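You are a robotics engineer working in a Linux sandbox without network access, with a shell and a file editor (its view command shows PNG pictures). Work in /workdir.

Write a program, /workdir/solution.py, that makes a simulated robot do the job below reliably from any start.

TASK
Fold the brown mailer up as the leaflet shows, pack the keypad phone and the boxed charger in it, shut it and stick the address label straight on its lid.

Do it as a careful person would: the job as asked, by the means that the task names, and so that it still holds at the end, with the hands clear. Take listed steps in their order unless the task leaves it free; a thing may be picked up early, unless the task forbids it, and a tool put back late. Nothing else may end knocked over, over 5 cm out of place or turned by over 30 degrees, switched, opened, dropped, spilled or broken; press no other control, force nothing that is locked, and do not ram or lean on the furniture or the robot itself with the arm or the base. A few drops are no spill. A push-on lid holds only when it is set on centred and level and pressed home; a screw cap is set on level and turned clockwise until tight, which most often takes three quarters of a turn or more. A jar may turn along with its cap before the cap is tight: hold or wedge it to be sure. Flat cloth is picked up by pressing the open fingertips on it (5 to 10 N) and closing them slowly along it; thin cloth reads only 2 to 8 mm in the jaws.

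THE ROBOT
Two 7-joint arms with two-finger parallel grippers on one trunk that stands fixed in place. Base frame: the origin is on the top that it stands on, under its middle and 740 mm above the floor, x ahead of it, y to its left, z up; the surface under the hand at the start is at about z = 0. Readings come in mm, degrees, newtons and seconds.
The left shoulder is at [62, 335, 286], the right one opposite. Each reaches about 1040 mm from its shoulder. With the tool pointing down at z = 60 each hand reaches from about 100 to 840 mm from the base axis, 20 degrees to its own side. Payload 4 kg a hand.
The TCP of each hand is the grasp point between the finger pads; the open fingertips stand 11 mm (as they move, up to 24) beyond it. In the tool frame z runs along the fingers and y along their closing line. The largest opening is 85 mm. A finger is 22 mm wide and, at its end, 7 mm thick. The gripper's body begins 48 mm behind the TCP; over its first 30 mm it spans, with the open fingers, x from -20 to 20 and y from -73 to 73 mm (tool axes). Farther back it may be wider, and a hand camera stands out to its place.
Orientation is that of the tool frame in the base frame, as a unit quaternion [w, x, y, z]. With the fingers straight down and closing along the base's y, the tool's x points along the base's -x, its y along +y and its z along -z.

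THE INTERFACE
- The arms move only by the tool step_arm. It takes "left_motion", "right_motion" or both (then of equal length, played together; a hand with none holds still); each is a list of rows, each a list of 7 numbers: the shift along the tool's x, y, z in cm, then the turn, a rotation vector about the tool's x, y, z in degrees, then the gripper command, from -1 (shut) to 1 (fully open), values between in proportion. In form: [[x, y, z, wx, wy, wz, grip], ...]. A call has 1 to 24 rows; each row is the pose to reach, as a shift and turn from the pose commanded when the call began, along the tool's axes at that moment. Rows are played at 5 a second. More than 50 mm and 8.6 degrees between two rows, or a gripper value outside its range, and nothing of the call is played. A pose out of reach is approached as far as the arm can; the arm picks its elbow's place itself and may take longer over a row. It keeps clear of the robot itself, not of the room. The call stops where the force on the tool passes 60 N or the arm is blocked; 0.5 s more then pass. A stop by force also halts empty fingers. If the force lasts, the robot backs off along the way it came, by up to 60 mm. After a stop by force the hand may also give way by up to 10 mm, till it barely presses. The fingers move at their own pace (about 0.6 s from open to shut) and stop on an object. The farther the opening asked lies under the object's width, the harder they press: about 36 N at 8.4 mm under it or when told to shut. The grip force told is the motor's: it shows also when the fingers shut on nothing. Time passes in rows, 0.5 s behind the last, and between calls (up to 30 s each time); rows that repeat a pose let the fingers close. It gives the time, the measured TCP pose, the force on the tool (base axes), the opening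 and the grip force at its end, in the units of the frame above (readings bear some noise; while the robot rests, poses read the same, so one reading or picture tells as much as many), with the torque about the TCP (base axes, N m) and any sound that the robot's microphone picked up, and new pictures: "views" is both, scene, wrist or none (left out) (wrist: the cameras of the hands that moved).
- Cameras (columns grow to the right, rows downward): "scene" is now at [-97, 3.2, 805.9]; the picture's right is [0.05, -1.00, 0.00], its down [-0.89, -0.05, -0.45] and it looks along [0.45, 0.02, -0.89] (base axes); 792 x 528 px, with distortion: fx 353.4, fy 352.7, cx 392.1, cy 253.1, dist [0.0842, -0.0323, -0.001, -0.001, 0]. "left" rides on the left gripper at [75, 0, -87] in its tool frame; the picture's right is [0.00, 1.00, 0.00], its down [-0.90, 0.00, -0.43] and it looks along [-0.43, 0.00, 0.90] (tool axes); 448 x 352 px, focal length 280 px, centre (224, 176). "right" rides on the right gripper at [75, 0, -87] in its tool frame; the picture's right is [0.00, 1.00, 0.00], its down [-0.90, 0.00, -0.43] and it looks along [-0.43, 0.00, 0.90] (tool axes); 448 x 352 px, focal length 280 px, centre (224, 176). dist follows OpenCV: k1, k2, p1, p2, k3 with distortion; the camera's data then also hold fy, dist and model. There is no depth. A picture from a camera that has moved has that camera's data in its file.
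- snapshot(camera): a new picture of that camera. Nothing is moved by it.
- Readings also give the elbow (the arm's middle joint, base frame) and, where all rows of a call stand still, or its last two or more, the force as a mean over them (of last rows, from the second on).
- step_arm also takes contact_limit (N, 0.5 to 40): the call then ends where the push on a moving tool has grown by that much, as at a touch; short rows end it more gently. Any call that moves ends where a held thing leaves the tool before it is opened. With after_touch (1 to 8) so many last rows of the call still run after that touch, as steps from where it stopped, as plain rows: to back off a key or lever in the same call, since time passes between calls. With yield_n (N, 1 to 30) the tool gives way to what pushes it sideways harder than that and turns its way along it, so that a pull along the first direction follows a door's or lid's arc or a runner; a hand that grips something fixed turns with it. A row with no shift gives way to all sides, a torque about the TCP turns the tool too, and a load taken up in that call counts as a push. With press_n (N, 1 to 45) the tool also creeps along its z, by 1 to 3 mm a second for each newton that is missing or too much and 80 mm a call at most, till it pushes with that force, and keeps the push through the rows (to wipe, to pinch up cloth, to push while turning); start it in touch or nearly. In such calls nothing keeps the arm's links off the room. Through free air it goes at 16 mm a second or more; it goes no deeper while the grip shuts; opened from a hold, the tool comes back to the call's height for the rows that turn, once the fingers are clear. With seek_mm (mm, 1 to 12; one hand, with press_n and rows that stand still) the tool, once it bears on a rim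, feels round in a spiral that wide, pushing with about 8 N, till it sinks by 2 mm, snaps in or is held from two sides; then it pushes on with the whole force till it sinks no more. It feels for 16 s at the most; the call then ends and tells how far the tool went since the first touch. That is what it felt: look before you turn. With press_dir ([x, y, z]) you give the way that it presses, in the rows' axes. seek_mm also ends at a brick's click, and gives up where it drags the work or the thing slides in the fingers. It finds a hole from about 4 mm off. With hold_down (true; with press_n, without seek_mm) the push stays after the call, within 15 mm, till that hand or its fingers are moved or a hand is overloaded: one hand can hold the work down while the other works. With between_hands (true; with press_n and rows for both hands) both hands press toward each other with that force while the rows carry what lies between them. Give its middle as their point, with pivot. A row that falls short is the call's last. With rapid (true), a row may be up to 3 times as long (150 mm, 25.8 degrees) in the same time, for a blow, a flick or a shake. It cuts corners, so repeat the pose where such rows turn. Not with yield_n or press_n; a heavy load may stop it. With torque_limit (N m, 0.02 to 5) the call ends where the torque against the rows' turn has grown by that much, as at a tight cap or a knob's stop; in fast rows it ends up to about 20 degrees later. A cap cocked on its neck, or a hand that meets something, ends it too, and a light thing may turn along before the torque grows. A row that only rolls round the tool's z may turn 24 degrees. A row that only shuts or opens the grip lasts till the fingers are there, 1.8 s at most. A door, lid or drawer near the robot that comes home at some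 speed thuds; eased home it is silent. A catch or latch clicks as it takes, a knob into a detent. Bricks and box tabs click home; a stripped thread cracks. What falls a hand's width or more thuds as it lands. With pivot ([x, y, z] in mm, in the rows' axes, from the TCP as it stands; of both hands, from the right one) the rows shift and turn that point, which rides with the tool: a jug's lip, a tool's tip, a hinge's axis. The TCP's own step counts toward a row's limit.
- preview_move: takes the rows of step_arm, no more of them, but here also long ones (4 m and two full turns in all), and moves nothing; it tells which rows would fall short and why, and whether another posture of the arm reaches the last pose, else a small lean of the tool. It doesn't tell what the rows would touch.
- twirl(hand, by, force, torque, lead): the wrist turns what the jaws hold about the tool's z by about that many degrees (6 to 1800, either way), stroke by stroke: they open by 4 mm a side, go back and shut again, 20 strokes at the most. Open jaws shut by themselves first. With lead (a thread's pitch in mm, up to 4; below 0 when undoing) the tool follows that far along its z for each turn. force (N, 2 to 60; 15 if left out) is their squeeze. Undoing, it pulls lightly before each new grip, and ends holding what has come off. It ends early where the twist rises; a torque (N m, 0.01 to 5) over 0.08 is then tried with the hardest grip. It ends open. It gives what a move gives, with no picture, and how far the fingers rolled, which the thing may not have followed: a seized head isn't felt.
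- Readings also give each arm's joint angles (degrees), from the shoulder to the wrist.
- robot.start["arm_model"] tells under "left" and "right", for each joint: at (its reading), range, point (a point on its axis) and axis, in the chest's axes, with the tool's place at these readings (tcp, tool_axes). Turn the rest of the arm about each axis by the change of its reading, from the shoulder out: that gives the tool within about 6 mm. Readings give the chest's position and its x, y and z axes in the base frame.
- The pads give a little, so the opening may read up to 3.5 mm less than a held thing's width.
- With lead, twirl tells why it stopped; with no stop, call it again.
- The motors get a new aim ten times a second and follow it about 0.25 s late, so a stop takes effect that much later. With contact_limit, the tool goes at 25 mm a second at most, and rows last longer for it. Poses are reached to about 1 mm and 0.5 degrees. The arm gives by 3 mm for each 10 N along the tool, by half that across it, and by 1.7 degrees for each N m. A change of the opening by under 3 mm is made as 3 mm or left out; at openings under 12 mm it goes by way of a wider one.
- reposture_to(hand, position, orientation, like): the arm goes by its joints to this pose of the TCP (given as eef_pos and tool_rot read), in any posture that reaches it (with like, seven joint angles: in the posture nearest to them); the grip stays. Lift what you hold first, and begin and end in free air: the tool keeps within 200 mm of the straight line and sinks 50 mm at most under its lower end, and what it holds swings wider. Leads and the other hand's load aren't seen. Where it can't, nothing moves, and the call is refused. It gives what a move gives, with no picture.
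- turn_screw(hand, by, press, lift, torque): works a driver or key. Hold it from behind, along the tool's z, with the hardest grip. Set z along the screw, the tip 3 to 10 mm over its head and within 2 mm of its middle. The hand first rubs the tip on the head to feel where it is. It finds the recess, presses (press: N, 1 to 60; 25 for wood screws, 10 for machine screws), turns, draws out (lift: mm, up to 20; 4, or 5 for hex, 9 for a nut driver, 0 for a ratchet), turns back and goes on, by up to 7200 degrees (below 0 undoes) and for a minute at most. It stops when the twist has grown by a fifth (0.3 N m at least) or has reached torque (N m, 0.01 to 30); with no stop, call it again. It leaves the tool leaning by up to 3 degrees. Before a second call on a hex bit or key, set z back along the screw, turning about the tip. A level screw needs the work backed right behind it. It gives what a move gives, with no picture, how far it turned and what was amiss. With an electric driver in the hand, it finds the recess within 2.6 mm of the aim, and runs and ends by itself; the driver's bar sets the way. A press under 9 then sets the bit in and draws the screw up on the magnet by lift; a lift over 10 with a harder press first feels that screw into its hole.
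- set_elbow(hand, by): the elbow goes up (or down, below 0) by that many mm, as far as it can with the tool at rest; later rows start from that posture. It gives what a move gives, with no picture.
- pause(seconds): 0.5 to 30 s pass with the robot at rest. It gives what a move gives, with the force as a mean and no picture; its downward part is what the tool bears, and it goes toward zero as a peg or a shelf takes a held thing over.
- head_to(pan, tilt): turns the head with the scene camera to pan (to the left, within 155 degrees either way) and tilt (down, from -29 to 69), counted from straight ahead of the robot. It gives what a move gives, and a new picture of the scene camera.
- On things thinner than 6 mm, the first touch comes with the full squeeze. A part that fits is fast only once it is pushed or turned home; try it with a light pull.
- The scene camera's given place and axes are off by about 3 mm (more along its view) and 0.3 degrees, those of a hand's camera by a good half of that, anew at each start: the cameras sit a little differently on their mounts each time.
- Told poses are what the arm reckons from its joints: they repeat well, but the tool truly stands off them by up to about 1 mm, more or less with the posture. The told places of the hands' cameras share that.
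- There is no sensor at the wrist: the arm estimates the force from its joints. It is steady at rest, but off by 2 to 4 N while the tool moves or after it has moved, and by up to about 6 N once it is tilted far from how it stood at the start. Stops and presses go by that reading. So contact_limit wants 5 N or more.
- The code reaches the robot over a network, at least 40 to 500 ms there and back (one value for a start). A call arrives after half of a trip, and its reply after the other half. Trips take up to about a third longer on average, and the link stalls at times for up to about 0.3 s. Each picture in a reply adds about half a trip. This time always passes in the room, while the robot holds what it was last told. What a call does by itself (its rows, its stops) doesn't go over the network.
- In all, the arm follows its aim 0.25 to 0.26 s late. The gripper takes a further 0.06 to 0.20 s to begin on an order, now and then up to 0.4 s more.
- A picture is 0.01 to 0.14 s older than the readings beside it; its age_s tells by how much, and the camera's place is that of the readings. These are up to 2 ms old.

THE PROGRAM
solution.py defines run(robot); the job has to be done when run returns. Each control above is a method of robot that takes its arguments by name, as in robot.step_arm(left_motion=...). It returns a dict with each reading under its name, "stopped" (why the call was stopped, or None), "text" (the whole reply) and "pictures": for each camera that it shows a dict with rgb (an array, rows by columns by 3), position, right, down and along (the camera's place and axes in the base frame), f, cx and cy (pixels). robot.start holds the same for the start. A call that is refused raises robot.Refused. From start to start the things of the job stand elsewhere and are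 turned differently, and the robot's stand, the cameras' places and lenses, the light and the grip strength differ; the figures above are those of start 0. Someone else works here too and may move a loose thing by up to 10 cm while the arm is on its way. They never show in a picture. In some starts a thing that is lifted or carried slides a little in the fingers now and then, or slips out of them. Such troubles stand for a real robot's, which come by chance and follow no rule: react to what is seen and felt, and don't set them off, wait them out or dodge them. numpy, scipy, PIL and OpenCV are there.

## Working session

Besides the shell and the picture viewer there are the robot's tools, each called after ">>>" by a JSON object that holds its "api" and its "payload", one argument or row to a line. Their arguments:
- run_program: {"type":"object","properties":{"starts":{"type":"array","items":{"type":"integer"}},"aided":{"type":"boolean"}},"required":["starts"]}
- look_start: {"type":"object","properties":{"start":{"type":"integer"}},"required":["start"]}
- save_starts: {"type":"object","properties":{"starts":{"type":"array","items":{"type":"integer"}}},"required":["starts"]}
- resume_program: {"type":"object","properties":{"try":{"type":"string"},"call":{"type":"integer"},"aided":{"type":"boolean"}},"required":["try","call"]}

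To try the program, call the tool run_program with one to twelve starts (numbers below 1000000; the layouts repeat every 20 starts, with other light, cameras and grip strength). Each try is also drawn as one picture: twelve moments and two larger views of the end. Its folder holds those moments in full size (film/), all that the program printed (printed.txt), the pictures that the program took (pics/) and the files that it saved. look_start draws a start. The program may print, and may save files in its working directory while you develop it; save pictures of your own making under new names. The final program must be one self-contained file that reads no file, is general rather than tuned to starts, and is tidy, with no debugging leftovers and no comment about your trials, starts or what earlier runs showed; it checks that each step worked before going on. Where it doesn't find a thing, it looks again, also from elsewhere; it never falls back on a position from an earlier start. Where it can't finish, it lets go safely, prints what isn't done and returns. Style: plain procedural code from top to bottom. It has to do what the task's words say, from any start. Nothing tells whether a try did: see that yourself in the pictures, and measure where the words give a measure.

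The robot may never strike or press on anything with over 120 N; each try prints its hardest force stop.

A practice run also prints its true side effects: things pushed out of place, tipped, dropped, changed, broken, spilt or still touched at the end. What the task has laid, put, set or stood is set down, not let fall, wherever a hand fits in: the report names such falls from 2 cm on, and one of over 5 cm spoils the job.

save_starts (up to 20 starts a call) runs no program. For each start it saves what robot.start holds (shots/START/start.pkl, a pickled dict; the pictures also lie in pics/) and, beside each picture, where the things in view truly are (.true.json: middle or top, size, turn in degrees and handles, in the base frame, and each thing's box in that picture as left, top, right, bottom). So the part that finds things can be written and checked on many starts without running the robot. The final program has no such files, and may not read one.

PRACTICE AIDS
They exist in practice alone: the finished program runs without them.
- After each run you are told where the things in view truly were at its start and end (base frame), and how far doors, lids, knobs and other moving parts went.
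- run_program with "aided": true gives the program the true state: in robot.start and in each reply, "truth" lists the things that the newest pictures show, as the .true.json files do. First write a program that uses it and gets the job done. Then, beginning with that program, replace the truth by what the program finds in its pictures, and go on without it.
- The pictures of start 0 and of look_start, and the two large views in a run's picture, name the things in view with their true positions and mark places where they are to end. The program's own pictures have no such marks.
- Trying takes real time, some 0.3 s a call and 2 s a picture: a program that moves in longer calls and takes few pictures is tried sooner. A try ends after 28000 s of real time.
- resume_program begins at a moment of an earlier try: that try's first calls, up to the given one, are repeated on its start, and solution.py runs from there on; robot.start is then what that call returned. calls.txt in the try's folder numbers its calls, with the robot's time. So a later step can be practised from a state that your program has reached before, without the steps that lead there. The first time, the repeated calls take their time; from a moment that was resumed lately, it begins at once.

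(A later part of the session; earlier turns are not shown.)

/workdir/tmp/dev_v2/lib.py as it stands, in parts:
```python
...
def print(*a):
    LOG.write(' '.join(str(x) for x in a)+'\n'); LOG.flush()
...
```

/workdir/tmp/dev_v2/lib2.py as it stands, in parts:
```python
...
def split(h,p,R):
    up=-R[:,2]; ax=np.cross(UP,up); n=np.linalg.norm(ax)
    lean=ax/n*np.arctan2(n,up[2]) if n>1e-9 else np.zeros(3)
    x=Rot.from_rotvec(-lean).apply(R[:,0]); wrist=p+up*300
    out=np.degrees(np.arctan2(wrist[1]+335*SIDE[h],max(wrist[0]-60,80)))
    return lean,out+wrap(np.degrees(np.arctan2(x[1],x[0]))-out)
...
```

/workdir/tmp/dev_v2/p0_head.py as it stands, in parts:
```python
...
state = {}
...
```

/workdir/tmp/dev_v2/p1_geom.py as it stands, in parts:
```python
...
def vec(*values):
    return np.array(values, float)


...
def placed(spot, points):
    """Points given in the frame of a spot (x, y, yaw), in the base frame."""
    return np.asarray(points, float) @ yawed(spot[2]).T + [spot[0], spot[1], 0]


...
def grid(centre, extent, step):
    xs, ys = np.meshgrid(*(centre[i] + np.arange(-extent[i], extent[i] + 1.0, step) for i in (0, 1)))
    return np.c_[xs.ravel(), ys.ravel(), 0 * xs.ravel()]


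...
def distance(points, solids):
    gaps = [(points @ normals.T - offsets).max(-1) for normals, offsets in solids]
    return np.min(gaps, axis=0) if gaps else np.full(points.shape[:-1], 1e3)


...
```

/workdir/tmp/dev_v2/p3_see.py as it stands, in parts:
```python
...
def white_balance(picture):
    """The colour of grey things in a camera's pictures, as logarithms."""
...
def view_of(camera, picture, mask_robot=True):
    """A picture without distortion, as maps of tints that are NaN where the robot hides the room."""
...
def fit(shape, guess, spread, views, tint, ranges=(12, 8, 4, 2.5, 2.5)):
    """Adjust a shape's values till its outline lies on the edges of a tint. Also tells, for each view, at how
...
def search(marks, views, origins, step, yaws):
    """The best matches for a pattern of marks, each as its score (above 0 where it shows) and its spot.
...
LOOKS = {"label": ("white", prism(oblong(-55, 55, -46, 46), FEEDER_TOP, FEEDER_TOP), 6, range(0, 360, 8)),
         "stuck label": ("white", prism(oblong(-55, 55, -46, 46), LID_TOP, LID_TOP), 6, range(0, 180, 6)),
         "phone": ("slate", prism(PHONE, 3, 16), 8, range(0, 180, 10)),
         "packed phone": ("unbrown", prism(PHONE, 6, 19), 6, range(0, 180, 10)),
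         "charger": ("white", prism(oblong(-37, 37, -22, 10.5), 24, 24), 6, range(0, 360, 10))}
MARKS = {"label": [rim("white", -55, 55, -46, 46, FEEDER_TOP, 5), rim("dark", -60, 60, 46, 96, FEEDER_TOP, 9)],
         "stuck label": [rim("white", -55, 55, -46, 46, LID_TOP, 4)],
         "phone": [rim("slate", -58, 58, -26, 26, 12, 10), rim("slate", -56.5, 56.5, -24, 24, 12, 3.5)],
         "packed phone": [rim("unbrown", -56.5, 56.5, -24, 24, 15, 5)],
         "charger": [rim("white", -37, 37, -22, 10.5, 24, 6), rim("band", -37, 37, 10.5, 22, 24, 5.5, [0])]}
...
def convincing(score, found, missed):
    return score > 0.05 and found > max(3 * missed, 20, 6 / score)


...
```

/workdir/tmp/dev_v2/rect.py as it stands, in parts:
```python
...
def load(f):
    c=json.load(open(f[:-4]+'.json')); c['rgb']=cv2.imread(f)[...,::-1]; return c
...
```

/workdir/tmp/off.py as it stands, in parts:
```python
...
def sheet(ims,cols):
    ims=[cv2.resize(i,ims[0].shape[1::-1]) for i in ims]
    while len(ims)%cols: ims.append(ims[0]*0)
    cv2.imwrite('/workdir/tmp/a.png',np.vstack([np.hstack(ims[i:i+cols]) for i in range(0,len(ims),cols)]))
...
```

View /workdir/tmp/v1067.png

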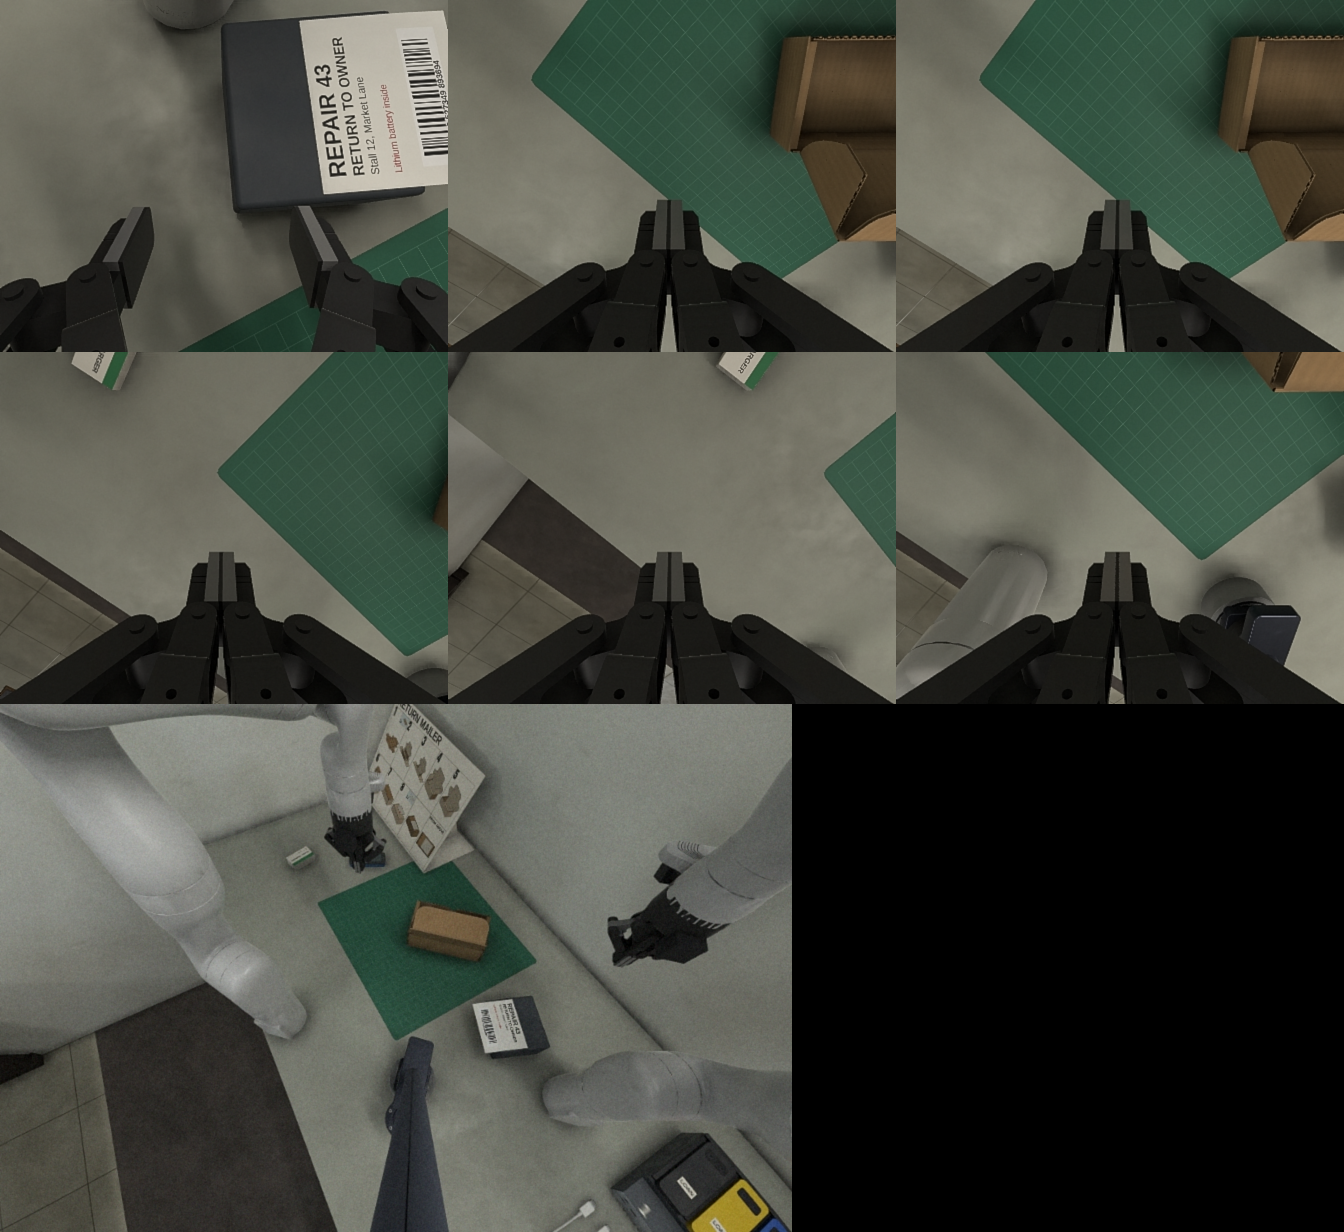

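```bash
cd /workdir; sed -n '140,206p' dev/p1_geom.py; grep -n "def perch" -A14 dev/p2_move.py dev/p1_geom.py | cut -c1-190; grep -n "def rest" -A10 dev/p2_move.py dev/p1_geom.py | cut -c1-190; cat runs/083_start1067/pics/562_scene.json; echo; cat runs/083_start1067/pics/543_left.json; echo; ls runs/083_start1067/pics | grep png | sed -n '1,400p' | tr '\n' ' ' | cut -c1-4000
```

```text
    links += [elbow + (wrist - elbow) * t for t in (0.2, 0.4, 0.6, 0.8)]
    balls = p[..., None, :] + HAND_BALLS[:, :3] @ np.swapaxes(R, -1, -2)
    margin = np.min([6 * (144 - q[..., 3]), 724 - np.linalg.norm(wrist - shoulder, axis=-1), 3 * (q[..., 5] - 12),
                     3 * (114 - q[..., 5]), 2 * (150 - abs(q[..., 4])), 3 * (165 - abs(q[..., 6]))], axis=0)
    return np.concatenate([balls, np.stack(links, -2)], -2), np.r_[HAND_BALLS[:, 3], LINK_RADII], margin


def solid(spot, planes):
    """A convex obstacle from planes (nx, ny, nz, offset) given in the frame of a spot."""
    planes = np.array(planes, float)
    normals = planes[:, :3] @ yawed(spot[2]).T
    return normals, planes[:, 3] + normals @ vec(spot[0], spot[1], 0)


def block(spot, size):
    a, b = size[0] / 2, size[1] / 2
    return solid(spot, [[1, 0, 0, a], [-1, 0, 0, a], [0, 1, 0, b], [0, -1, 0, b], [0, 0, 1, size[2]]])


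def distance(points, solids):
    gaps = [(points @ normals.T - offsets).max(-1) for normals, offsets in solids]
    return np.min(gaps, axis=0) if gaps else np.full(points.shape[:-1], 1e3)


def walls(mat):
    """The two walls, the leaflet in their corner and the bench's other things, from the spot of the green mat."""
    return [solid(mat, [[-1, 0, 0, -315]]), solid(mat, [[0, -1, 0, -610]]),
            solid(mat, [[-0.94, 0, 0.34, -85], [0, -1, 0, -120], [0, 0, 1, 270]]),
            solid(mat, [[-1, 0, 0, 230], [0, 1, 0, -675], [0, 0, 1, 90]])]


def furniture(feeder=True):
    """What must not be touched: the walls, the leaflet, the robot's own stand and the label's feeder."""
    solids = state["walls"] + [block((-10, 0, 0), (110, 90, 900))]
    solids += [block((60, 330 * side, 0), (96, 96, 200)) for side in (1, -1)]
    if feeder and "label" in state:
        solids.append(block((*placed(state["label"], [0, 25, 0])[:2], state["label"][2]), (122, 144, 78)))
    return solids


def loose():
    """The names of the things that lie on the table, waiting to be packed."""
    return [name for name in SIZES if name in state and name not in state["packed"]]


def loose_solids(but=None):
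    return [block(state[name], SIZES[name]) for name in loose() if name != but]


def clearance(poses, solids, only=None, joints=True):
    """The least room that arms in these poses have: to the solids, to each other and in their joints."""
    arms = [body(hand, pose) for hand, pose in poses.items()]
    gaps = [np.minimum(np.where(joints, margin, 1e3), (distance(centres, solids) - radii).min(-1))
            for hand, (centres, radii, margin) in zip(poses, arms) if only in (None, hand)]
    if len(arms) == 2:
        (a, ra, _), (b, rb, _) = arms
        gaps.append((np.linalg.norm(a[..., :, None, :] - b[..., None, :, :], axis=-1) - ra[:, None] - rb).min((-1, -2)))
    return np.min(np.broadcast_arrays(*gaps), axis=0)


def room_at(origins, yaw, outline, stances, solids):
    """The least room for an outline and for the hands' stances in its frame, at each of many origins."""
    turning = yawed(yaw)
    gaps = [distance(origins[:, None] + outline @ turning.T, solids).min(1)]
    for stance in stances:
        gaps.append(clearance({hand: (origins + turning @ pose[0], turning @ pose[1]) for hand, pose in stance.items()}, solids))
    return np.min(gaps, axis=0)
dev/p2_move.py:213:def perch(hand, near, busy=(), toward=-np.inf):
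dev/p2_move.py-214-    """A high waiting pose near a point, clear of the furniture, of the other hand and of its poses to come.
dev/p2_move.py-215-
dev/p2_move.py-216-    The fingers point straight down, or toward a height at that point."""
dev/p2_move.py-217-    places = [(point + UP * z, tool(camera, *np.degrees(np.arctan2(point[:2] - near, z - toward))), 0)
dev/p2_move.py-218-              for point in grid(near, (180, 180), 45) for z in (255, 330) for camera in (0, azimuth(aim(hand)))]
dev/p2_move.py-219-    room = clearance({hand: stacked(places), OTHER[hand]: stacked([aim(OTHER[hand]), *busy], 1)}, furniture(), only=hand)
dev/p2_move.py-220-    cost = [np.linalg.norm(p - [*near, 255]) / 8 + (angle_between(R, tool(0)) + angle_between(R, aim(hand)[1]) / 2) / 30
dev/p2_move.py-221-            for p, R, _ in places]
dev/p2_move.py-222-    return high(places[np.argmax(np.minimum(room.min(0), 50) - cost)])
dev/p2_move.py-223-
dev/p2_move.py-224-
dev/p2_move.py-225-def make_way(hand, poses):
dev/p2_move.py-226-    """Take the other hand out of the way of this one's poses to come, unless it is well clear of them."""
dev/p2_move.py-227-    other = OTHER[hand]
dev/p2_move.py:234:def rest():
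dev/p2_move.py-235-    """Bring both hands to where their cameras overlook the work."""
dev/p2_move.py-236-    goals = {}
dev/p2_move.py-237-    for hand, side in HANDS.items():
dev/p2_move.py-238-        goals[hand] = perch(hand, (370, 225 * side), list(goals.values()))
dev/p2_move.py-239-    travel(goals)
{"position": [-99.1, 16.9, 806.0], "right": [0.2673, -0.9636, 0.0], "down": [-0.8581, -0.238, -0.4551], "along": [0.4385, 0.1216, -0.8904], "f": 330.8, "cx": 392.1, "cy": 253.1, "fy": 330.2, "dist": [0.0842, -0.0323, -0.001, -0.001, 0], "model": "radial", "age_s": 0.046}
{"position": [257.5, -227.9, 231.2], "right": [-0.3165, 0.9486, -0.0025], "down": [0.9359, 0.3119, -0.164], "along": [-0.1547, -0.0543, -0.9864], "f": 279.5, "cx": 224.0, "cy": 176.0, "age_s": 0.041}
000_left.png 000_right.png 000_scene.png 001_left.png 002_right.png 003_scene.png 009_left.png 010_right.png 011_scene.png 012_left.png 013_right.png 014_scene.png 015_left.png 017_right.png 018_scene.png 019_left.png 020_right.png 021_scene.png 024_left.png 025_right.png 026_scene.png 032_left.png 033_right.png 034_scene.png 052_right.png 053_scene.png 062_right.png 063_scene.png 072_right.png 073_scene.png 081_right.png 082_left.png 083_scene.png 101_left.png 102_right.png 103_scene.png 110_right.png 111_left.png 112_scene.png 137_left.png 138_right.png 139_scene.png 146_right.png 147_left.png 148_scene.png 172_left.png 173_right.png 174_scene.png 180_right.png 181_left.png 182_scene.png 195_left.png 196_scene.png 204_right.png 205_left.png 206_scene.png 219_left.png 220_right.png 221_scene.png 229_left.png 230_scene.png 242_left.png 243_scene.png 252_left.png 253_right.png 254_scene.png 261_left.png 262_right.png 263_scene.png 270_left.png 271_scene.png 278_left.png 279_scene.png 286_left.png 287_right.png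 288_scene.png 292_left.png 293_right.png 294_scene.png 304_left.png 305_right.png 306_scene.png 330_left.png 331_right.png 332_scene.png 356_left.png 357_right.png 358_scene.png 383_left.png 384_right.png 385_scene.png 400_left.png 401_right.png 402_scene.png 412_left.png 413_scene.png 420_left.png 421_scene.png 431_right.png 432_left.png 433_scene.png 437_left.png 438_right.png 439_scene.png 447_left.png 448_right.png 449_scene.png 459_left.png 460_right.png 461_scene.png 475_left.png 476_right.png 477_scene.png 491_left.png 492_right.png 493_scene.png 504_left.png 505_right.png 506_scene.png 515_left.png 516_right.png 517_scene.png 528_left.png 529_scene.png 536_left.png 537_scene.png 543_left.png 544_right.png 545_scene.png 553_left.png 554_right.png 555_scene.png 556_left.png 557_right.png 558_scene.png 560_left.png 561_right.png 562_scene.png 564_left.png 565_right.png 566_scene.png 569_left.png 570_right.png 571_scene.png 574_left.png 575_right.png 576_scene.png 578_left.png 579_right.png 580_scene.png 584_left.png 585_right.png 586_scene.png 589_left.png 590_right.png 591_scene.png 593_left.png 594_right.png 595_scene.png 598_left.png 599_right.png 600_scene.png 601_left.png 602_right.png 603_scene.png 605_left.png 606_right.png 607_scene.png 610_left.png 611_right.png 612_scene.png 615_left.png 616_right.png 617_scene.png 619_left.png 620_right.png 621_scene.png 623_left.png 624_right.png 625_scene.png 629_left.png 630_right.png 631_scene.png 633_left.png 634_right.png 635_scene.png 637_left.png 638_right.png 639_scene.png 642_left.png 643_right.png 644_scene.png 645_left.png 646_right.png 647_scene.png 649_left.png 650_right.png 651_scene.png 654_left.png 655_right.png 656_scene.png 659_left.png 660_right.png 661_scene.png 663_left.png 664_right.png 665_scene.png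 667_left.png 668_right.png 669_scene.png 673_left.png 674_right.png 675_scene.png 677_left.png 678_right.png 679_scene.png 681_left.png 682_right.png 683_scene.png 686_left.png 687_right.png 688_scene.png 689_left.png 690_right.png 691_scene.png 693_left.png 694_right.png 695_scene.png 698_left.png 699_right.png 700_scene.png 703_left.png 704_right.png 705_scene.png 707_left.png 708_right.png 709_scene.png 711_left.png 712_right.png 713_scene.png 717_left.png 718_right.png 719_scene.png 721_left.png 722_right.png 723_scene.png 725_left.png 726_right.png 727_scene.png 731_right.png 732_left.png 733_scene.png 
```

```bash
cd /workdir; python3 - <<'E'
from PIL import Image, ImageDraw
import glob,os
fs=sorted(glob.glob('runs/083_start1067/pics/*_scene.png'))
fs=[f for f in fs if int(os.path.basename(f)[:3])<575]
print(len(fs))
cols=10
W=Image.new('RGB',(cols*150,((len(fs)+cols-1)//cols)*130))
for i,f in enumerate(fs):
    im=Image.open(f).crop((280,100,430,230)); ImageDraw.Draw(im).text((2,2),os.path.basename(f)[:3],fill=(255,255,0))
    W.paste(im,(150*(i%cols),130*(i//cols)))
W.save('tmp/v1067.png')
E
```

```text
52
```

View /workdir/tmp/v1067.png

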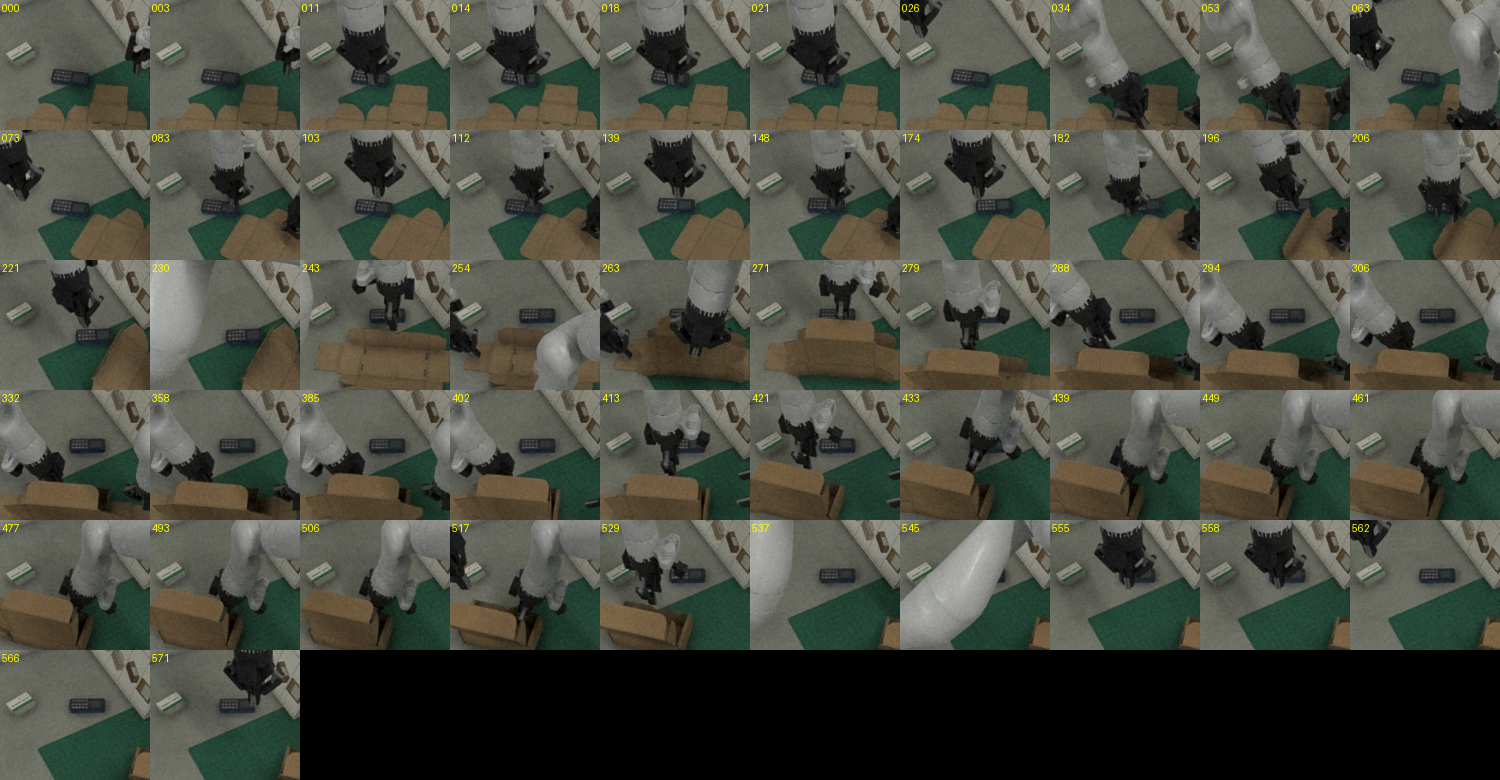

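```bash
cd /workdir; cat > tmp/r1067.py <<'E'
exec(open('/workdir/tmp/off.py').read())
from PIL import Image
D='/workdir/runs/083_start1067/pics/'
def pic(n):
    p=json.load(open(D+n+'.json')); p['rgb']=np.array(Image.open(D+n+'.png').convert('RGB')); p['position']=np.array(p['position']); return p
state.clear(); state.update(grey={c:white_balance(pic('000_'+c)) for c in ('left','right','scene')},mount={c:np.zeros(3) for c in ('left','right','scene')})
print(state['grey'])
def V(n): return view_of(n.split('_')[1],pic(n),mask_robot=False)
def sight(name,views,centre,extent,solids=()):
    tint, points, step, yaws = LOOKS[name]
    origins = grid(centre, extent, step)
    for score, spot in search(MARKS[name], views, origins[distance(origins, solids) > 0], step, yaws):
        s0=spot
        for _ in range(2):
            spot, matches = fit(lambda v: placed(v, points)[None], spot, (20, 20, 20), views, tint, (9, 6, 4, 2.5))
        found, missed = matches.sum(0)
        print(' ',round(float(score),3),vec(*s0),vec(*spot),matches.tolist(),convincing(score,found,missed))
if __name__=='__main__':
    for n in ('562_scene','566_scene','537_scene'):
        print(n); sight('phone',[V(n)],(600,294),(60,60))
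    print('026'); sight('phone',[V('026_scene')],(500,317),(60,60))
    print('false'); sight('phone',[V('015_left'),V('017_right'),V('018_scene')],(310,-220),(60,60))
    ims=[]
    for n in ('015_left','017_right','543_left'):
        ims.append(cv2.resize(pic(n)['rgb'][...,::-1],(448,352)))
    v=V('566_scene'); 
    for t in ('slate',):
        c=np.nan_to_num(v[t])[130:190,330:406]; print(np.round(c[18:36,15:58:2]*10).astype(int)); ims.append(cv2.cvtColor(cv2.resize(np.uint8(np.clip((c-c.min())/(c.max()-c.min()),0,1)*255),(448,352),interpolation=cv2.INTER_NEAREST),cv2.COLOR_GRAY2BGR))
    ims.append(cv2.resize(pic('566_scene')['rgb'][130:190,330:406,::-1],(448,352),interpolation=cv2.INTER_NEAREST))
    ims.append(cv2.resize(pic('018_scene')['rgb'][200:376,420:644,::-1],(448,352),interpolation=cv2.INTER_NEAREST))
    sheet(ims,3)
E
python3 tmp/r1067.py
```

```text
{'left': array([ 0. ,  0. , -0.1]), 'right': array([ 0. ,  0. , -0.1]), 'scene': array([-0. ,  0. , -0.1])}
562_scene
  0.295 [598.7 290.  100. ] [600.1 292.5 106.4] [[19, 0]] False
  0.286 [598.7 290.   94. ] [600.5 290.3 104.6] [[19, 0]] False
  0.284 [596.  287.3 106. ] [599.9 292.8 106.8] [[19, 0]] False
  0.235 [596. 290. 116.] [599.5 291.7 108.5] [[19, 0]] False
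  0.202 [601.3 287.3  84. ] [604.3 287.9  87.7] [[17, 2]] False
  0.171 [596.  292.7 126. ] [599.4 293.  122.5] [[19, 0]] False
  0.115 [604.  284.7  74. ] [604.3 288.5  77. ] [[12, 6]] False
  0.1 [601.3 300.7 136. ] [601.5 300.9 137.7] [[14, 5]] False
  -0.054 [569.3 314.   22. ] [562.8 312.9  21.5] [[7, 10]] False
  -0.056 [580. 298.  64.] [579.5 293.   65.8] [[11, 7]] False
566_scene
  0.283 [598.7 290.  100. ] [599.6 290.7 105.8] [[19, 0]] False
  0.272 [601.3 290.  106. ] [599.5 290.9 106.1] [[19, 0]] False
  0.247 [596. 290.  94.] [599.7 289.9 104.3] [[19, 0]] False
  0.222 [593.3 287.3 116. ] [598.2 289.6 112.3] [[19, 0]] False
  0.197 [601.3 295.3 128. ] [602.1 295.4 126.6] [[18, 1]] False
  0.176 [593.3 290.   84. ] [589.3 290.4  84.7] [[16, 3]] False
  0.132 [601.3 295.3 136. ] [601.6 294.8 133.5] [[17, 2]] False
  0.059 [596.  295.3  74. ] [598.2 291.   74.6] [[13, 5]] False
  0.03 [596.  292.7 146. ] [599.3 292.8 143.7] [[10, 8]] False
  -0.038 [582.7 298.   64. ] [580.4 300.1  65.4] [[9, 9]] False
537_scene
  0.291 [598.7 290.  100. ] [601.  290.2 105.2] [[19, 0]] False
  0.28 [593.3 287.3 106. ] [600.8 290.  105.9] [[19, 0]] False
  0.269 [596. 290.  94.] [600.6 291.1 103.2] [[19, 0]] False
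  0.204 [593.3 287.3 116. ] [598.1 291.7 110.6] [[19, 0]] False
  0.195 [598.7 292.7  84. ] [596.7 293.1  87. ] [[17, 2]] False
  0.188 [593.3 290.  126. ] [592.9 288.2 126.7] [[17, 2]] False
  0.094 [598.7 292.7  74. ] [604.2 291.7  75.2] [[11, 7]] False
  0.057 [596.  292.7 136. ] [598.3 288.6 135.2] [[16, 3]] False
  -0.085 [614.7 314.  168. ] [620.9 309.  169.6] [[9, 8]] False
  -0.093 [569.3 314.   12. ] [568.1 315.2  12.5] [[10, 7]] False
026
  0.357 [498.7 313.  100. ] [502.5 314.8  97.9] [[20, 0]] False
  0.33 [498.7 313.   94. ] [502.5 314.4  96.9] [[20, 0]] False
  0.29 [501.3 313.  106. ] [502.4 314.8  98.2] [[20, 0]] False
  0.26 [501.3 313.   84. ] [502.8 313.9  94.1] [[20, 0]] False
  0.187 [501.3 315.7 116. ] [502.4 315.1  99.9] [[20, 0]] False
  0.128 [504. 313.  74.] [505.4 314.7  76.6] [[14, 5]] False
  0.073 [501.3 315.7 126. ] [504.4 316.8 125.6] [[13, 7]] False
  0.059 [493.3 323.7  64. ] [490.7 325.4  63.6] [[11, 8]] False
  -0.05 [520.  347.7  12. ] [528.5 347.3  10. ] [[9, 9]] False
  -0.064 [522.7 347.7  16. ] [529.  348.2  13.3] [[9, 9]] False
false
  -0.396 [ 244.7 -232.    12. ] [ 250.4 -231.6    9.1] [[0, 0], [9, 33], [13, 11]] False
  -0.42 [ 242.  -234.7   18. ] [ 251.1 -231.     8.9] [[0, 0], [7, 35], [12, 12]] False
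  -0.445 [ 242. -232.   26.] [ 249.2 -227.8   19.1] [[0, 0], [7, 35], [15, 10]] False
  -0.493 [ 250. -224.   36.] [ 250.1 -226.2   40.3] [[0, 0], [7, 36], [12, 13]] False
  -0.495 [ 244.7 -232.     4. ] [ 250.6 -232.1    8.3] [[0, 0], [6, 36], [13, 11]] False
  -0.527 [ 242. -216.   46.] [ 244.3 -214.5   50.5] [[0, 0], [7, 36], [11, 14]] False
  -0.576 [ 250. -208.   68.] [ 254.3 -203.8   69.4] [[0, 0], [6, 38], [10, 15]] False
  -0.598 [ 244.7 -240.   172. ] [ 253.1 -240.6  174.4] [[0, 0], [7, 35], [7, 17]] False
  -0.599 [ 247.3 -208.    60. ] [ 252.1 -204.2   56.9] [[0, 0], [5, 39], [8, 17]] False
  -0.599 [ 250. -208.   76.] [ 252.8 -205.9   73. ] [[0, 0], [5, 39], [9, 16]] False
[[-25 -25 -26 -25 -23 -23 -23 -23 -23 -24 -25 -23 -21 -22 -22 -21 -22 -21 -23 -24 -25 -24]
 [-25 -25 -25 -21 -20 -22 -22 -20 -21 -19 -18 -19 -18 -21 -18 -19 -19 -17 -19 -22 -23 -25]
 [-25 -24 -23 -17 -14 -18 -18 -15 -18 -14 -11 -14 -15 -17 -16 -14 -17 -12 -14 -20 -22 -25]
 [-26 -24 -23 -15 -11 -13 -10 -10 -15 -14  -8 -12 -13 -12 -14 -14 -16 -12 -12 -19 -22 -25]
 [-26 -24 -23 -15 -11  -9  -8  -9 -14 -15 -10 -14 -15  -9 -14 -16 -16 -14 -12 -16 -20 -23]
 [-26 -23 -22 -14 -11  -8  -8  -9 -12 -13 -10 -14 -17  -9 -14 -16 -14 -14 -12 -11 -17 -22]
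 [-25 -24 -21 -12 -11  -8 -10 -11 -11 -11 -10 -13 -17 -11 -15 -15 -13 -15 -12 -10 -16 -22]
 [-25 -24 -21 -13 -11 -11 -11 -12 -10 -10  -8 -11 -14 -14 -14 -14 -12 -15 -12 -11 -17 -23]
 [-25 -25 -21 -12  -9 -12 -10 -11 -10 -10  -8  -9 -13 -13 -12 -13  -9 -12 -13 -10 -18 -21]
 [-25 -24 -20  -9  -9 -10 -11 -12 -10 -10  -9 -10 -12 -11  -9  -9  -7 -10 -14 -12 -17 -21]
 [-25 -24 -21  -9  -9  -9 -11 -11  -8  -9  -9  -9  -7  -7  -7  -7  -7 -11 -12 -13 -15 -22]
 [-25 -23 -19  -7  -8  -8  -8  -8  -7  -7  -7  -7  -6  -6  -7  -7  -6  -6  -6  -6 -11 -22]
 [-24 -23 -17  -7  -7  -6  -7  -7  -6  -6  -7  -7  -6  -6  -7  -6  -6  -6  -6  -6  -8 -21]
 [-24 -24 -15  -7  -6  -6  -6  -7  -7  -7  -7  -7  -7  -7  -7  -7  -7  -7  -7  -6 -10 -22]
 [-24 -24 -15  -8  -7  -7  -7  -7  -7  -7  -7  -7  -7  -7  -7  -7  -8  -8  -7  -8 -14 -23]
 [-24 -23 -17  -9  -8  -8  -8  -8  -8  -8  -8  -8  -8  -8  -8  -8  -9  -9  -9 -10 -18 -23]
 [-25 -24 -19 -12 -11 -11 -10  -9  -9  -9 -12 -11 -12 -13 -11 -12 -13 -13 -14 -18 -20 -22]
 [-26 -26 -22 -19 -19 -17 -18 -17 -16 -17 -19 -18 -19 -21 -20 -19 -19 -19 -20 -22 -22 -22]]
```

View /workdir/tmp/a.png

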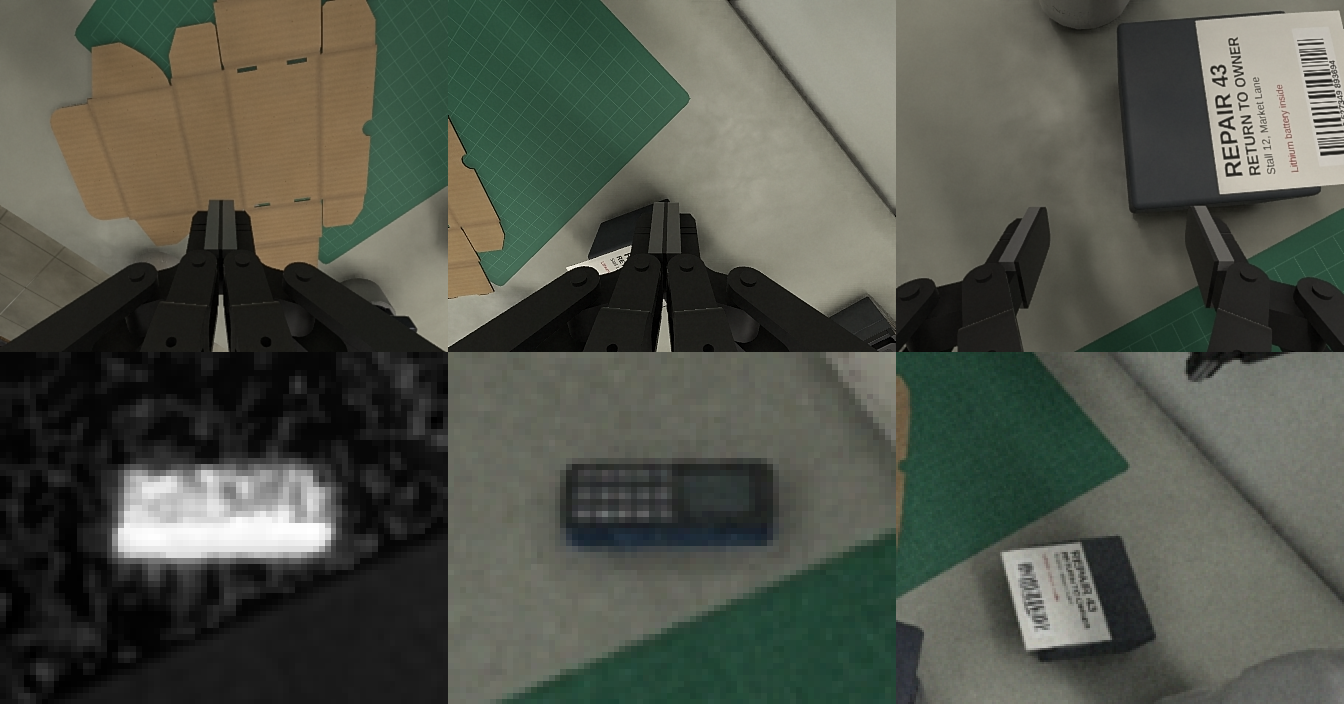

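```bash
cd /workdir; cat > tmp/r1067b.py <<'E'
__name__='x'
exec(open('/workdir/tmp/r1067.py').read())
print('false'); sight('phone',[V('018_scene')],(210,-245),(40,40))
print('label'); sight('label',[V('014_scene')],(160,-160),(20,20))
E
python3 tmp/r1067b.py; ls -t tmp/*.py | head -30; grep -l "convincing" tmp/*.py; ls runs | tail -100 | tr '\n' ' '; ls runs/*/*.gz 2>/dev/null | wc -l; nproc
```

```text
{'left': array([ 0. ,  0. , -0.1]), 'right': array([ 0. ,  0. , -0.1]), 'scene': array([-0. ,  0. , -0.1])}
false
  0.273 [ 196.7 -250.3   18. ] [ 196.1 -252.4   18.8] [[22, 4]] True
  0.269 [ 218.  -242.3   28. ] [ 216.7 -242.9   24.8] [[22, 4]] False
  0.26 [ 196.7 -250.3   14. ] [ 196.1 -252.6   18.4] [[22, 4]] False
  0.18 [ 191.3 -253.     4. ] [ 196.6 -251.1    9.1] [[21, 5]] False
  0.176 [ 218.  -242.3   36. ] [ 217.2 -242.6   25.6] [[22, 4]] False
  0.021 [ 218.  -247.7   46. ] [ 220.2 -247.    44.6] [[13, 13]] False
  -0.041 [ 218.  -239.7  174. ] [ 216.2 -242.2  173.3] [[10, 15]] False
  -0.045 [ 175.3 -247.7  162. ] [ 175.6 -247.2  158.5] [[9, 16]] False
  -0.095 [ 231.3 -215.7   80. ] [ 233.  -213.7   74. ] [[12, 14]] False
  -0.102 [ 234. -229.   56.] [ 233.8 -231.8   55. ] [[9, 17]] False
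label
  0.493 [ 158.  -162.   201.6] [ 160.  -158.8  202.3] [[36, 0]] True
  0.481 [ 160.  -158.   195.2] [ 160.  -158.7  202.2] [[36, 0]] True
  0.476 [ 158.  -162.   204.8] [ 160.  -158.8  202.4] [[36, 0]] True
  0.272 [ 166.  -158.   187.2] [ 160.2 -158.7  201.5] [[36, 0]] True
  0.247 [ 156.  -164.   212.8] [ 159.8 -158.6  202.8] [[36, 0]] True
  0.158 [ 158.  -164.    22.4] [ 160.  -158.9   22.3] [[36, 0]] False
  0.147 [ 158.  -160.   220.8] [ 156.4 -158.8  214.1] [[30, 6]] False
  0.142 [ 158.  -150.   166.4] [ 156.2 -147.4  170.1] [[17, 19]] False
  0.141 [ 164.  -158.    19.2] [ 160.  -158.7   22.3] [[36, 0]] False
  0.138 [ 160.  -160.    28.8] [ 159.9 -158.6   22.6] [[36, 0]] False
tmp/r1067b.py
tmp/r1067.py
tmp/final_v3.py
tmp/dry_sp.py
tmp/probe54b.py
tmp/probe54.py
tmp/bend2.py
tmp/dry.py
tmp/bend.py
tmp/seq.py
tmp/q54.py
tmp/final_v2.py
tmp/final_v1.py
tmp/abort.py
tmp/c2.py
tmp/t4.py
tmp/t5.py
tmp/off.py
tmp/c1.py
tmp/e4.py
tmp/e3.py
tmp/e2.py
tmp/t3.py
tmp/e1.py
tmp/q.py
tmp/lidtruth.py
tmp/dry3.py
tmp/t2.py
tmp/top.py
tmp/ov.py
tmp/c2.py
tmp/final_v1.py
tmp/final_v2.py
tmp/final_v3.py
tmp/ph3.py
tmp/r1067.py
065_start247 065_start255 065_start284 065_start288 065_start291 065_start292 065_start293 065_start296 065_start297 065_start298 066_start247 066_start292 066_start296 066_start300 066_start301 066_start305 066_start306 066_start309 066_start310 066_start313 066_start314 066_start319 067_start1000 067_start1001 067_start1002 067_start1003 067_start1004 067_start1005 067_start1006 067_start1007 067_start1008 067_start1009 067_start1010 067_start1011 068_start1012 068_start1013 068_start1014 068_start1015 068_start1016 068_start1017 068_start1018 068_start1019 068_start1020 068_start1021 068_start1022 068_start1023 070_start1022 071_start1022 072_start1022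 073_start1022 074_start1005 074_start1007 074_start1016 074_start1017 074_start1019 074_start1020 074_start1022 074_start1023 075_start1036 075_start1037 075_start1038 075_start1039 075_start1040 075_start1041 075_start1042 075_start1043 075_start1044 075_start1045 075_start1046 075_start1047 076_start1048 076_start1049 076_start1050 076_start1051 076_start1052 076_start1053 076_start1054 076_start1055 076_start1056 076_start1057 076_start1058 076_start1059 077_start1054 078_start1054 079_start1054 080_start1054 081_start1054 082_start1054 083_start1060 083_start1062 083_start1063 083_start1066 083_start1067 083_start1069 083_start1071 083_start1072 083_start1073 083_start1074 083_start1077 083_start1078 0
2
```

```bash
cd /workdir; cat dev/p6_label.py | sed -n '1,140p'; ls dev; cat dev/pr.sh dev/prn.sh
```

```text
# ------------------------------------------------------------------ the label

LABEL_PLACE = 8


def corner_grip(style, lean, height, rise=0, back=0, deeper=0, opening=0):
    """A pose, in the label's frame, for the pinch on a corner of its free edge.

    The corner is bent up so that the hand leans by lean; the rest of the label rises by rise from its far edge.
    The under finger stands back from the corner by back, and deeper along it."""
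    corner, camera, skew = style
    R = turn([1, 0, 0], lean) @ turn([0, 1, 0], skew * corner) @ tool(camera)
    (c, s), (cr, sr), slant = cos_sin(lean), cos_sin(rise), cos_sin(skew)[1]
    bend = vec(corner * (40 - 10 * slant), 46 - 61.3 * cr, height + 61.3 * sr)
    return tips(bend + vec(0, -s, c) * (8 + 11 * slant - deeper) + vec(0, c, s) * (opening / 2 - back), R, opening)


def scoop_corner(style, lean):
    """The way down in front of the label's free edge and up under its corner."""
    deeper = max(0, 20 - 30.7 * cos_sin(lean)[1])
    steps = (40, -35, 56), (40, deeper, 56), (26, deeper, 44), (16, deeper / 4, 28), (6, 0, 13), (0, 0, 0)
    return [on(state["label"], corner_grip(style, lean, FEEDER_TOP, 0, *step)) for step in steps]


def unstick(style, laying, height):
    """The way in which the upper finger comes to hold the laid label down, and the under finger leaves its glue."""
    steps = (laying, 0, 0, 24), (15, 0, 0, 24), (4, 0, 0, 24), (-15, 0, 0, 24), (-15, -6, 0, 24), (-15, -6, 46, 70)
    return [corner_grip(style, lean, height + z, 0, back, 0, opening) for lean, z, back, opening in steps]


def label_picks():
    """The hands, styles and leans in which the label is best taken from its feeder, each with its score."""
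    def score(lean):
        way = scoop_corner(style, lean)
        room = clearance({hand: stacked(way + [raised(way[0], 200)])}, furniture(feeder=False)).min()
        return min(room, 40) - abs(lean - 35) / 5

    picks = []
    for hand, *style in product(HANDS, (-1, 1), (0, 180), (0, 15, 30, 45, 60)):
        lean = max((25, 35, 45, 55), key=score)
        picks.append((score(lean) - style[2] / 10, hand, style, lean))
    return sorted(picks, reverse=True)[:8]


def label_lays(origins, yaw, picks):
    """Every way of taking and laying the label, with its score for a mailer at each of many origins."""
    lays = []
    for (score, hand, style, lean), flip, laying in product(picks, (0, 180), (20, 30)):
        poses = [corner_grip(style, laying, LID_TOP + 45, 90 - laying), *unstick(style, laying, LID_TOP)[::2]]
        room = room_at(origins, yaw, vec([0, 0, 0]), [{hand: on((LABEL_PLACE, 0, flip), pose)} for pose in poses], furniture())
        lays.append((np.minimum(score, room) + (score + np.minimum(room, 40) + laying / 2 - 60) / 10, hand, style, lean, flip, laying))
    return lays


def look_at_label(hand):
    spot = find("label", look(hand), state["label"], (30, 30)) or find("label", look(*HANDS, "scene"), state["label"], (30, 30))
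    if spot is None or abs(wrap(spot[2] - state["label"][2])) > 20:
        seek("label", state["label"])
        raise Trouble("the label was not where it had been")
    state["label"] = spot


def peel_label(hand, style, lean):
    """Pinch a corner of the label and roll it about its far side till the feeder lets go of it."""
    above = perch(hand, state["label"][:2], toward=FEEDER_TOP)
    make_way(hand, [above, *scoop_corner(style, lean)])
    travel({hand: above})
    look_at_label(hand)
    way = scoop_corner(style, lean)
    travel({hand: way[0]})
    move({hand: way[1:-1]}, mm=6)
    move({hand: way[-1:]})
    check(width(hand) > 0.1, "the fingers did not close on the label")
    state.update(load="label", source=(hand, way[-1]))
    far_edge, axis = placed(state["label"], [-55 * style[0], 0, FEEDER_TOP]), yawed(state["label"][2]) @ vec(0, -style[0], 0)
    for degrees in (1.5, 3, 4.5, 6, 9):
        move({hand: [swung(way[-1], far_edge, axis, degrees)]}, mm=3)
    move({hand: [shifted(way[-1], UP * 45)]}, mm=10, contact_limit=20)
    move({hand: [raised(way[-1], 200)]}, mm=25)
    check(width(hand) > 0.1, "the label slipped")


def lowered(spot, height, share=0):
    """The pose that holds the label with its far edge on a top, and the rest of it risen by a share of the most."""
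    _, style, _, _, laying = state["lay"]
    return on(spot, corner_grip(style, laying, height, share * (90 - laying)))


def let_down(spot, height):
    """Let the hanging label down on a top, from its far edge to the pinched corner, and take the fingers off it."""
    (hand, style, _, _, laying), state["load"] = state["lay"], None
    move({hand: [lowered(spot, height + 10, 1)]})
    move({hand: [lowered(spot, height, share) for share in np.linspace(1, 0, 8)] + [lowered(spot, height - 2.5)]}, mm=6)
    way = [on(spot, pose) for pose in unstick(style, laying, height)]
    move({hand: way[:-1]}, mm=4)
    move({hand: way[-1:]}, mm=3)
    move({hand: [shifted(way[-1], UP * 50)]}, mm=10)


def lay_label():
    """Take the label from its feeder and lay it on the lid."""
    def target():
        return (*placed(state["box"], [LABEL_PLACE, 0, 0])[:2], state["box"][2] + state["lay"][3])

    if state["load"] != "label":
        lays = label_lays(vec([*state["box"][:2], 0]), state["box"][2], label_picks())
        state["lay"] = max(lays, key=lambda lay: lay[0])[1:]
        peel_label(*state["lay"][:3])
    hand = state["lay"][0]
    make_way(hand, [lowered(target(), LID_TOP)])
    travel({hand: lowered(target(), LID_TOP + 30, 1)})
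    locate(*HANDS)
    check(width(hand) > 0.1, "the label slipped")
    let_down(target(), LID_TOP)


def press_label():
    """Press the label down at nine points, and see that it lies straight and wholly on the lid."""
    def seen():
        spot = find("stuck label", confirm(hand)[:1], state["box"], (40, 40))
        check(spot, "the label does not show on the lid")
        return (*within(state["box"], [*spot[:2], 0])[:2], wrap(spot[2] - state["box"][2], 180))

    hand, R = max(product(HANDS, map(tool, (FRONT, 0, 180))), key=lambda option: min(
        30, clearance({option[0]: stacked([box(tips([u, v, 70], option[1])) for u in (-40, 50) for v in (-35, 35)])},
                      furniture()).min()) + 5 * (option[0] == state["lay"][0]) + 5 * box(tips(UP, option[1]))[1][0, 0])
    make_way(hand, [box(tips([LABEL_PLACE, 0, 70], R))])
    travel({hand: box(tips([LABEL_PLACE, 0, 150], R))})
    state["pending"] = []
    for point in placed(seen(), grid((0, 0), (37, 37), 37) * [1, 0.83, 0]):
        heights = 100, LID_TOP + 6, LID_TOP + point[1] / 24 - 6, LID_TOP + point[1] / 24 - 6, 100
        move({hand: [box(tips(point + UP * z, R)) for z in heights]}, mm=15)
    move({hand: [box(tips([LABEL_PLACE, 0, 150], R))]})
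    doubt_lid()
    u, v, yaw = seen()
    state["labelled"] = abs(yaw) < 5 and abs(u) < 30 and abs(v) < 8
dbg.py
drv.py
e1.py
e10.py
e11.py
e12.py
e13.py
e14.py
e15.py
e16.py
e17.py
e18.py
e19.py
e2.py
e20.py
e21.py
e22.py
e23.py
e24.py
e25.py
e26.py
e27.py
e3.py
e4.py
e5.py
e6.py
e7.py
e8.py
e9.py
fake.py
fold.py
kin.py
lay.py
lg.sh
lib.py
lib2.py
mk.sh
mont.py
p0_head.py
p1_geom.py
p2_move.py
p3_see.py
p4_fold.py
p5_pack.py
p6_label.py
p7_run.py
pr.sh
prn.sh
rect.py
res.py
res2.py
upto.sh
x1.py
x2.py
x3.py
#!/bin/bash
d=$(ls -d /workdir/runs/* | tail -1); echo $d; cat $(find $d -name log.txt) | cut -c1-200 | sed -E 's/(L|R)(FE|BE|OW)=(89|90) //g; s/(L|R)(IW|WT)=(8[0-9]|9[0-9]) //g; s/FW=90 //'; date
#!/bin/bash
for d in $(ls -d /workdir/runs/* | tail -$1); do echo "== $d"; cat $d/log.txt | grep -v ' swing ' | cut -c1-200 | sed -E 's/(L|R)(FE|BE|OW)=(89|90) //g; s/(L|R)(IW|WT)=(8[0-9]|9[0-9]) //g; s/FW=90 //' | tail -${2:-1000}; done; date
```

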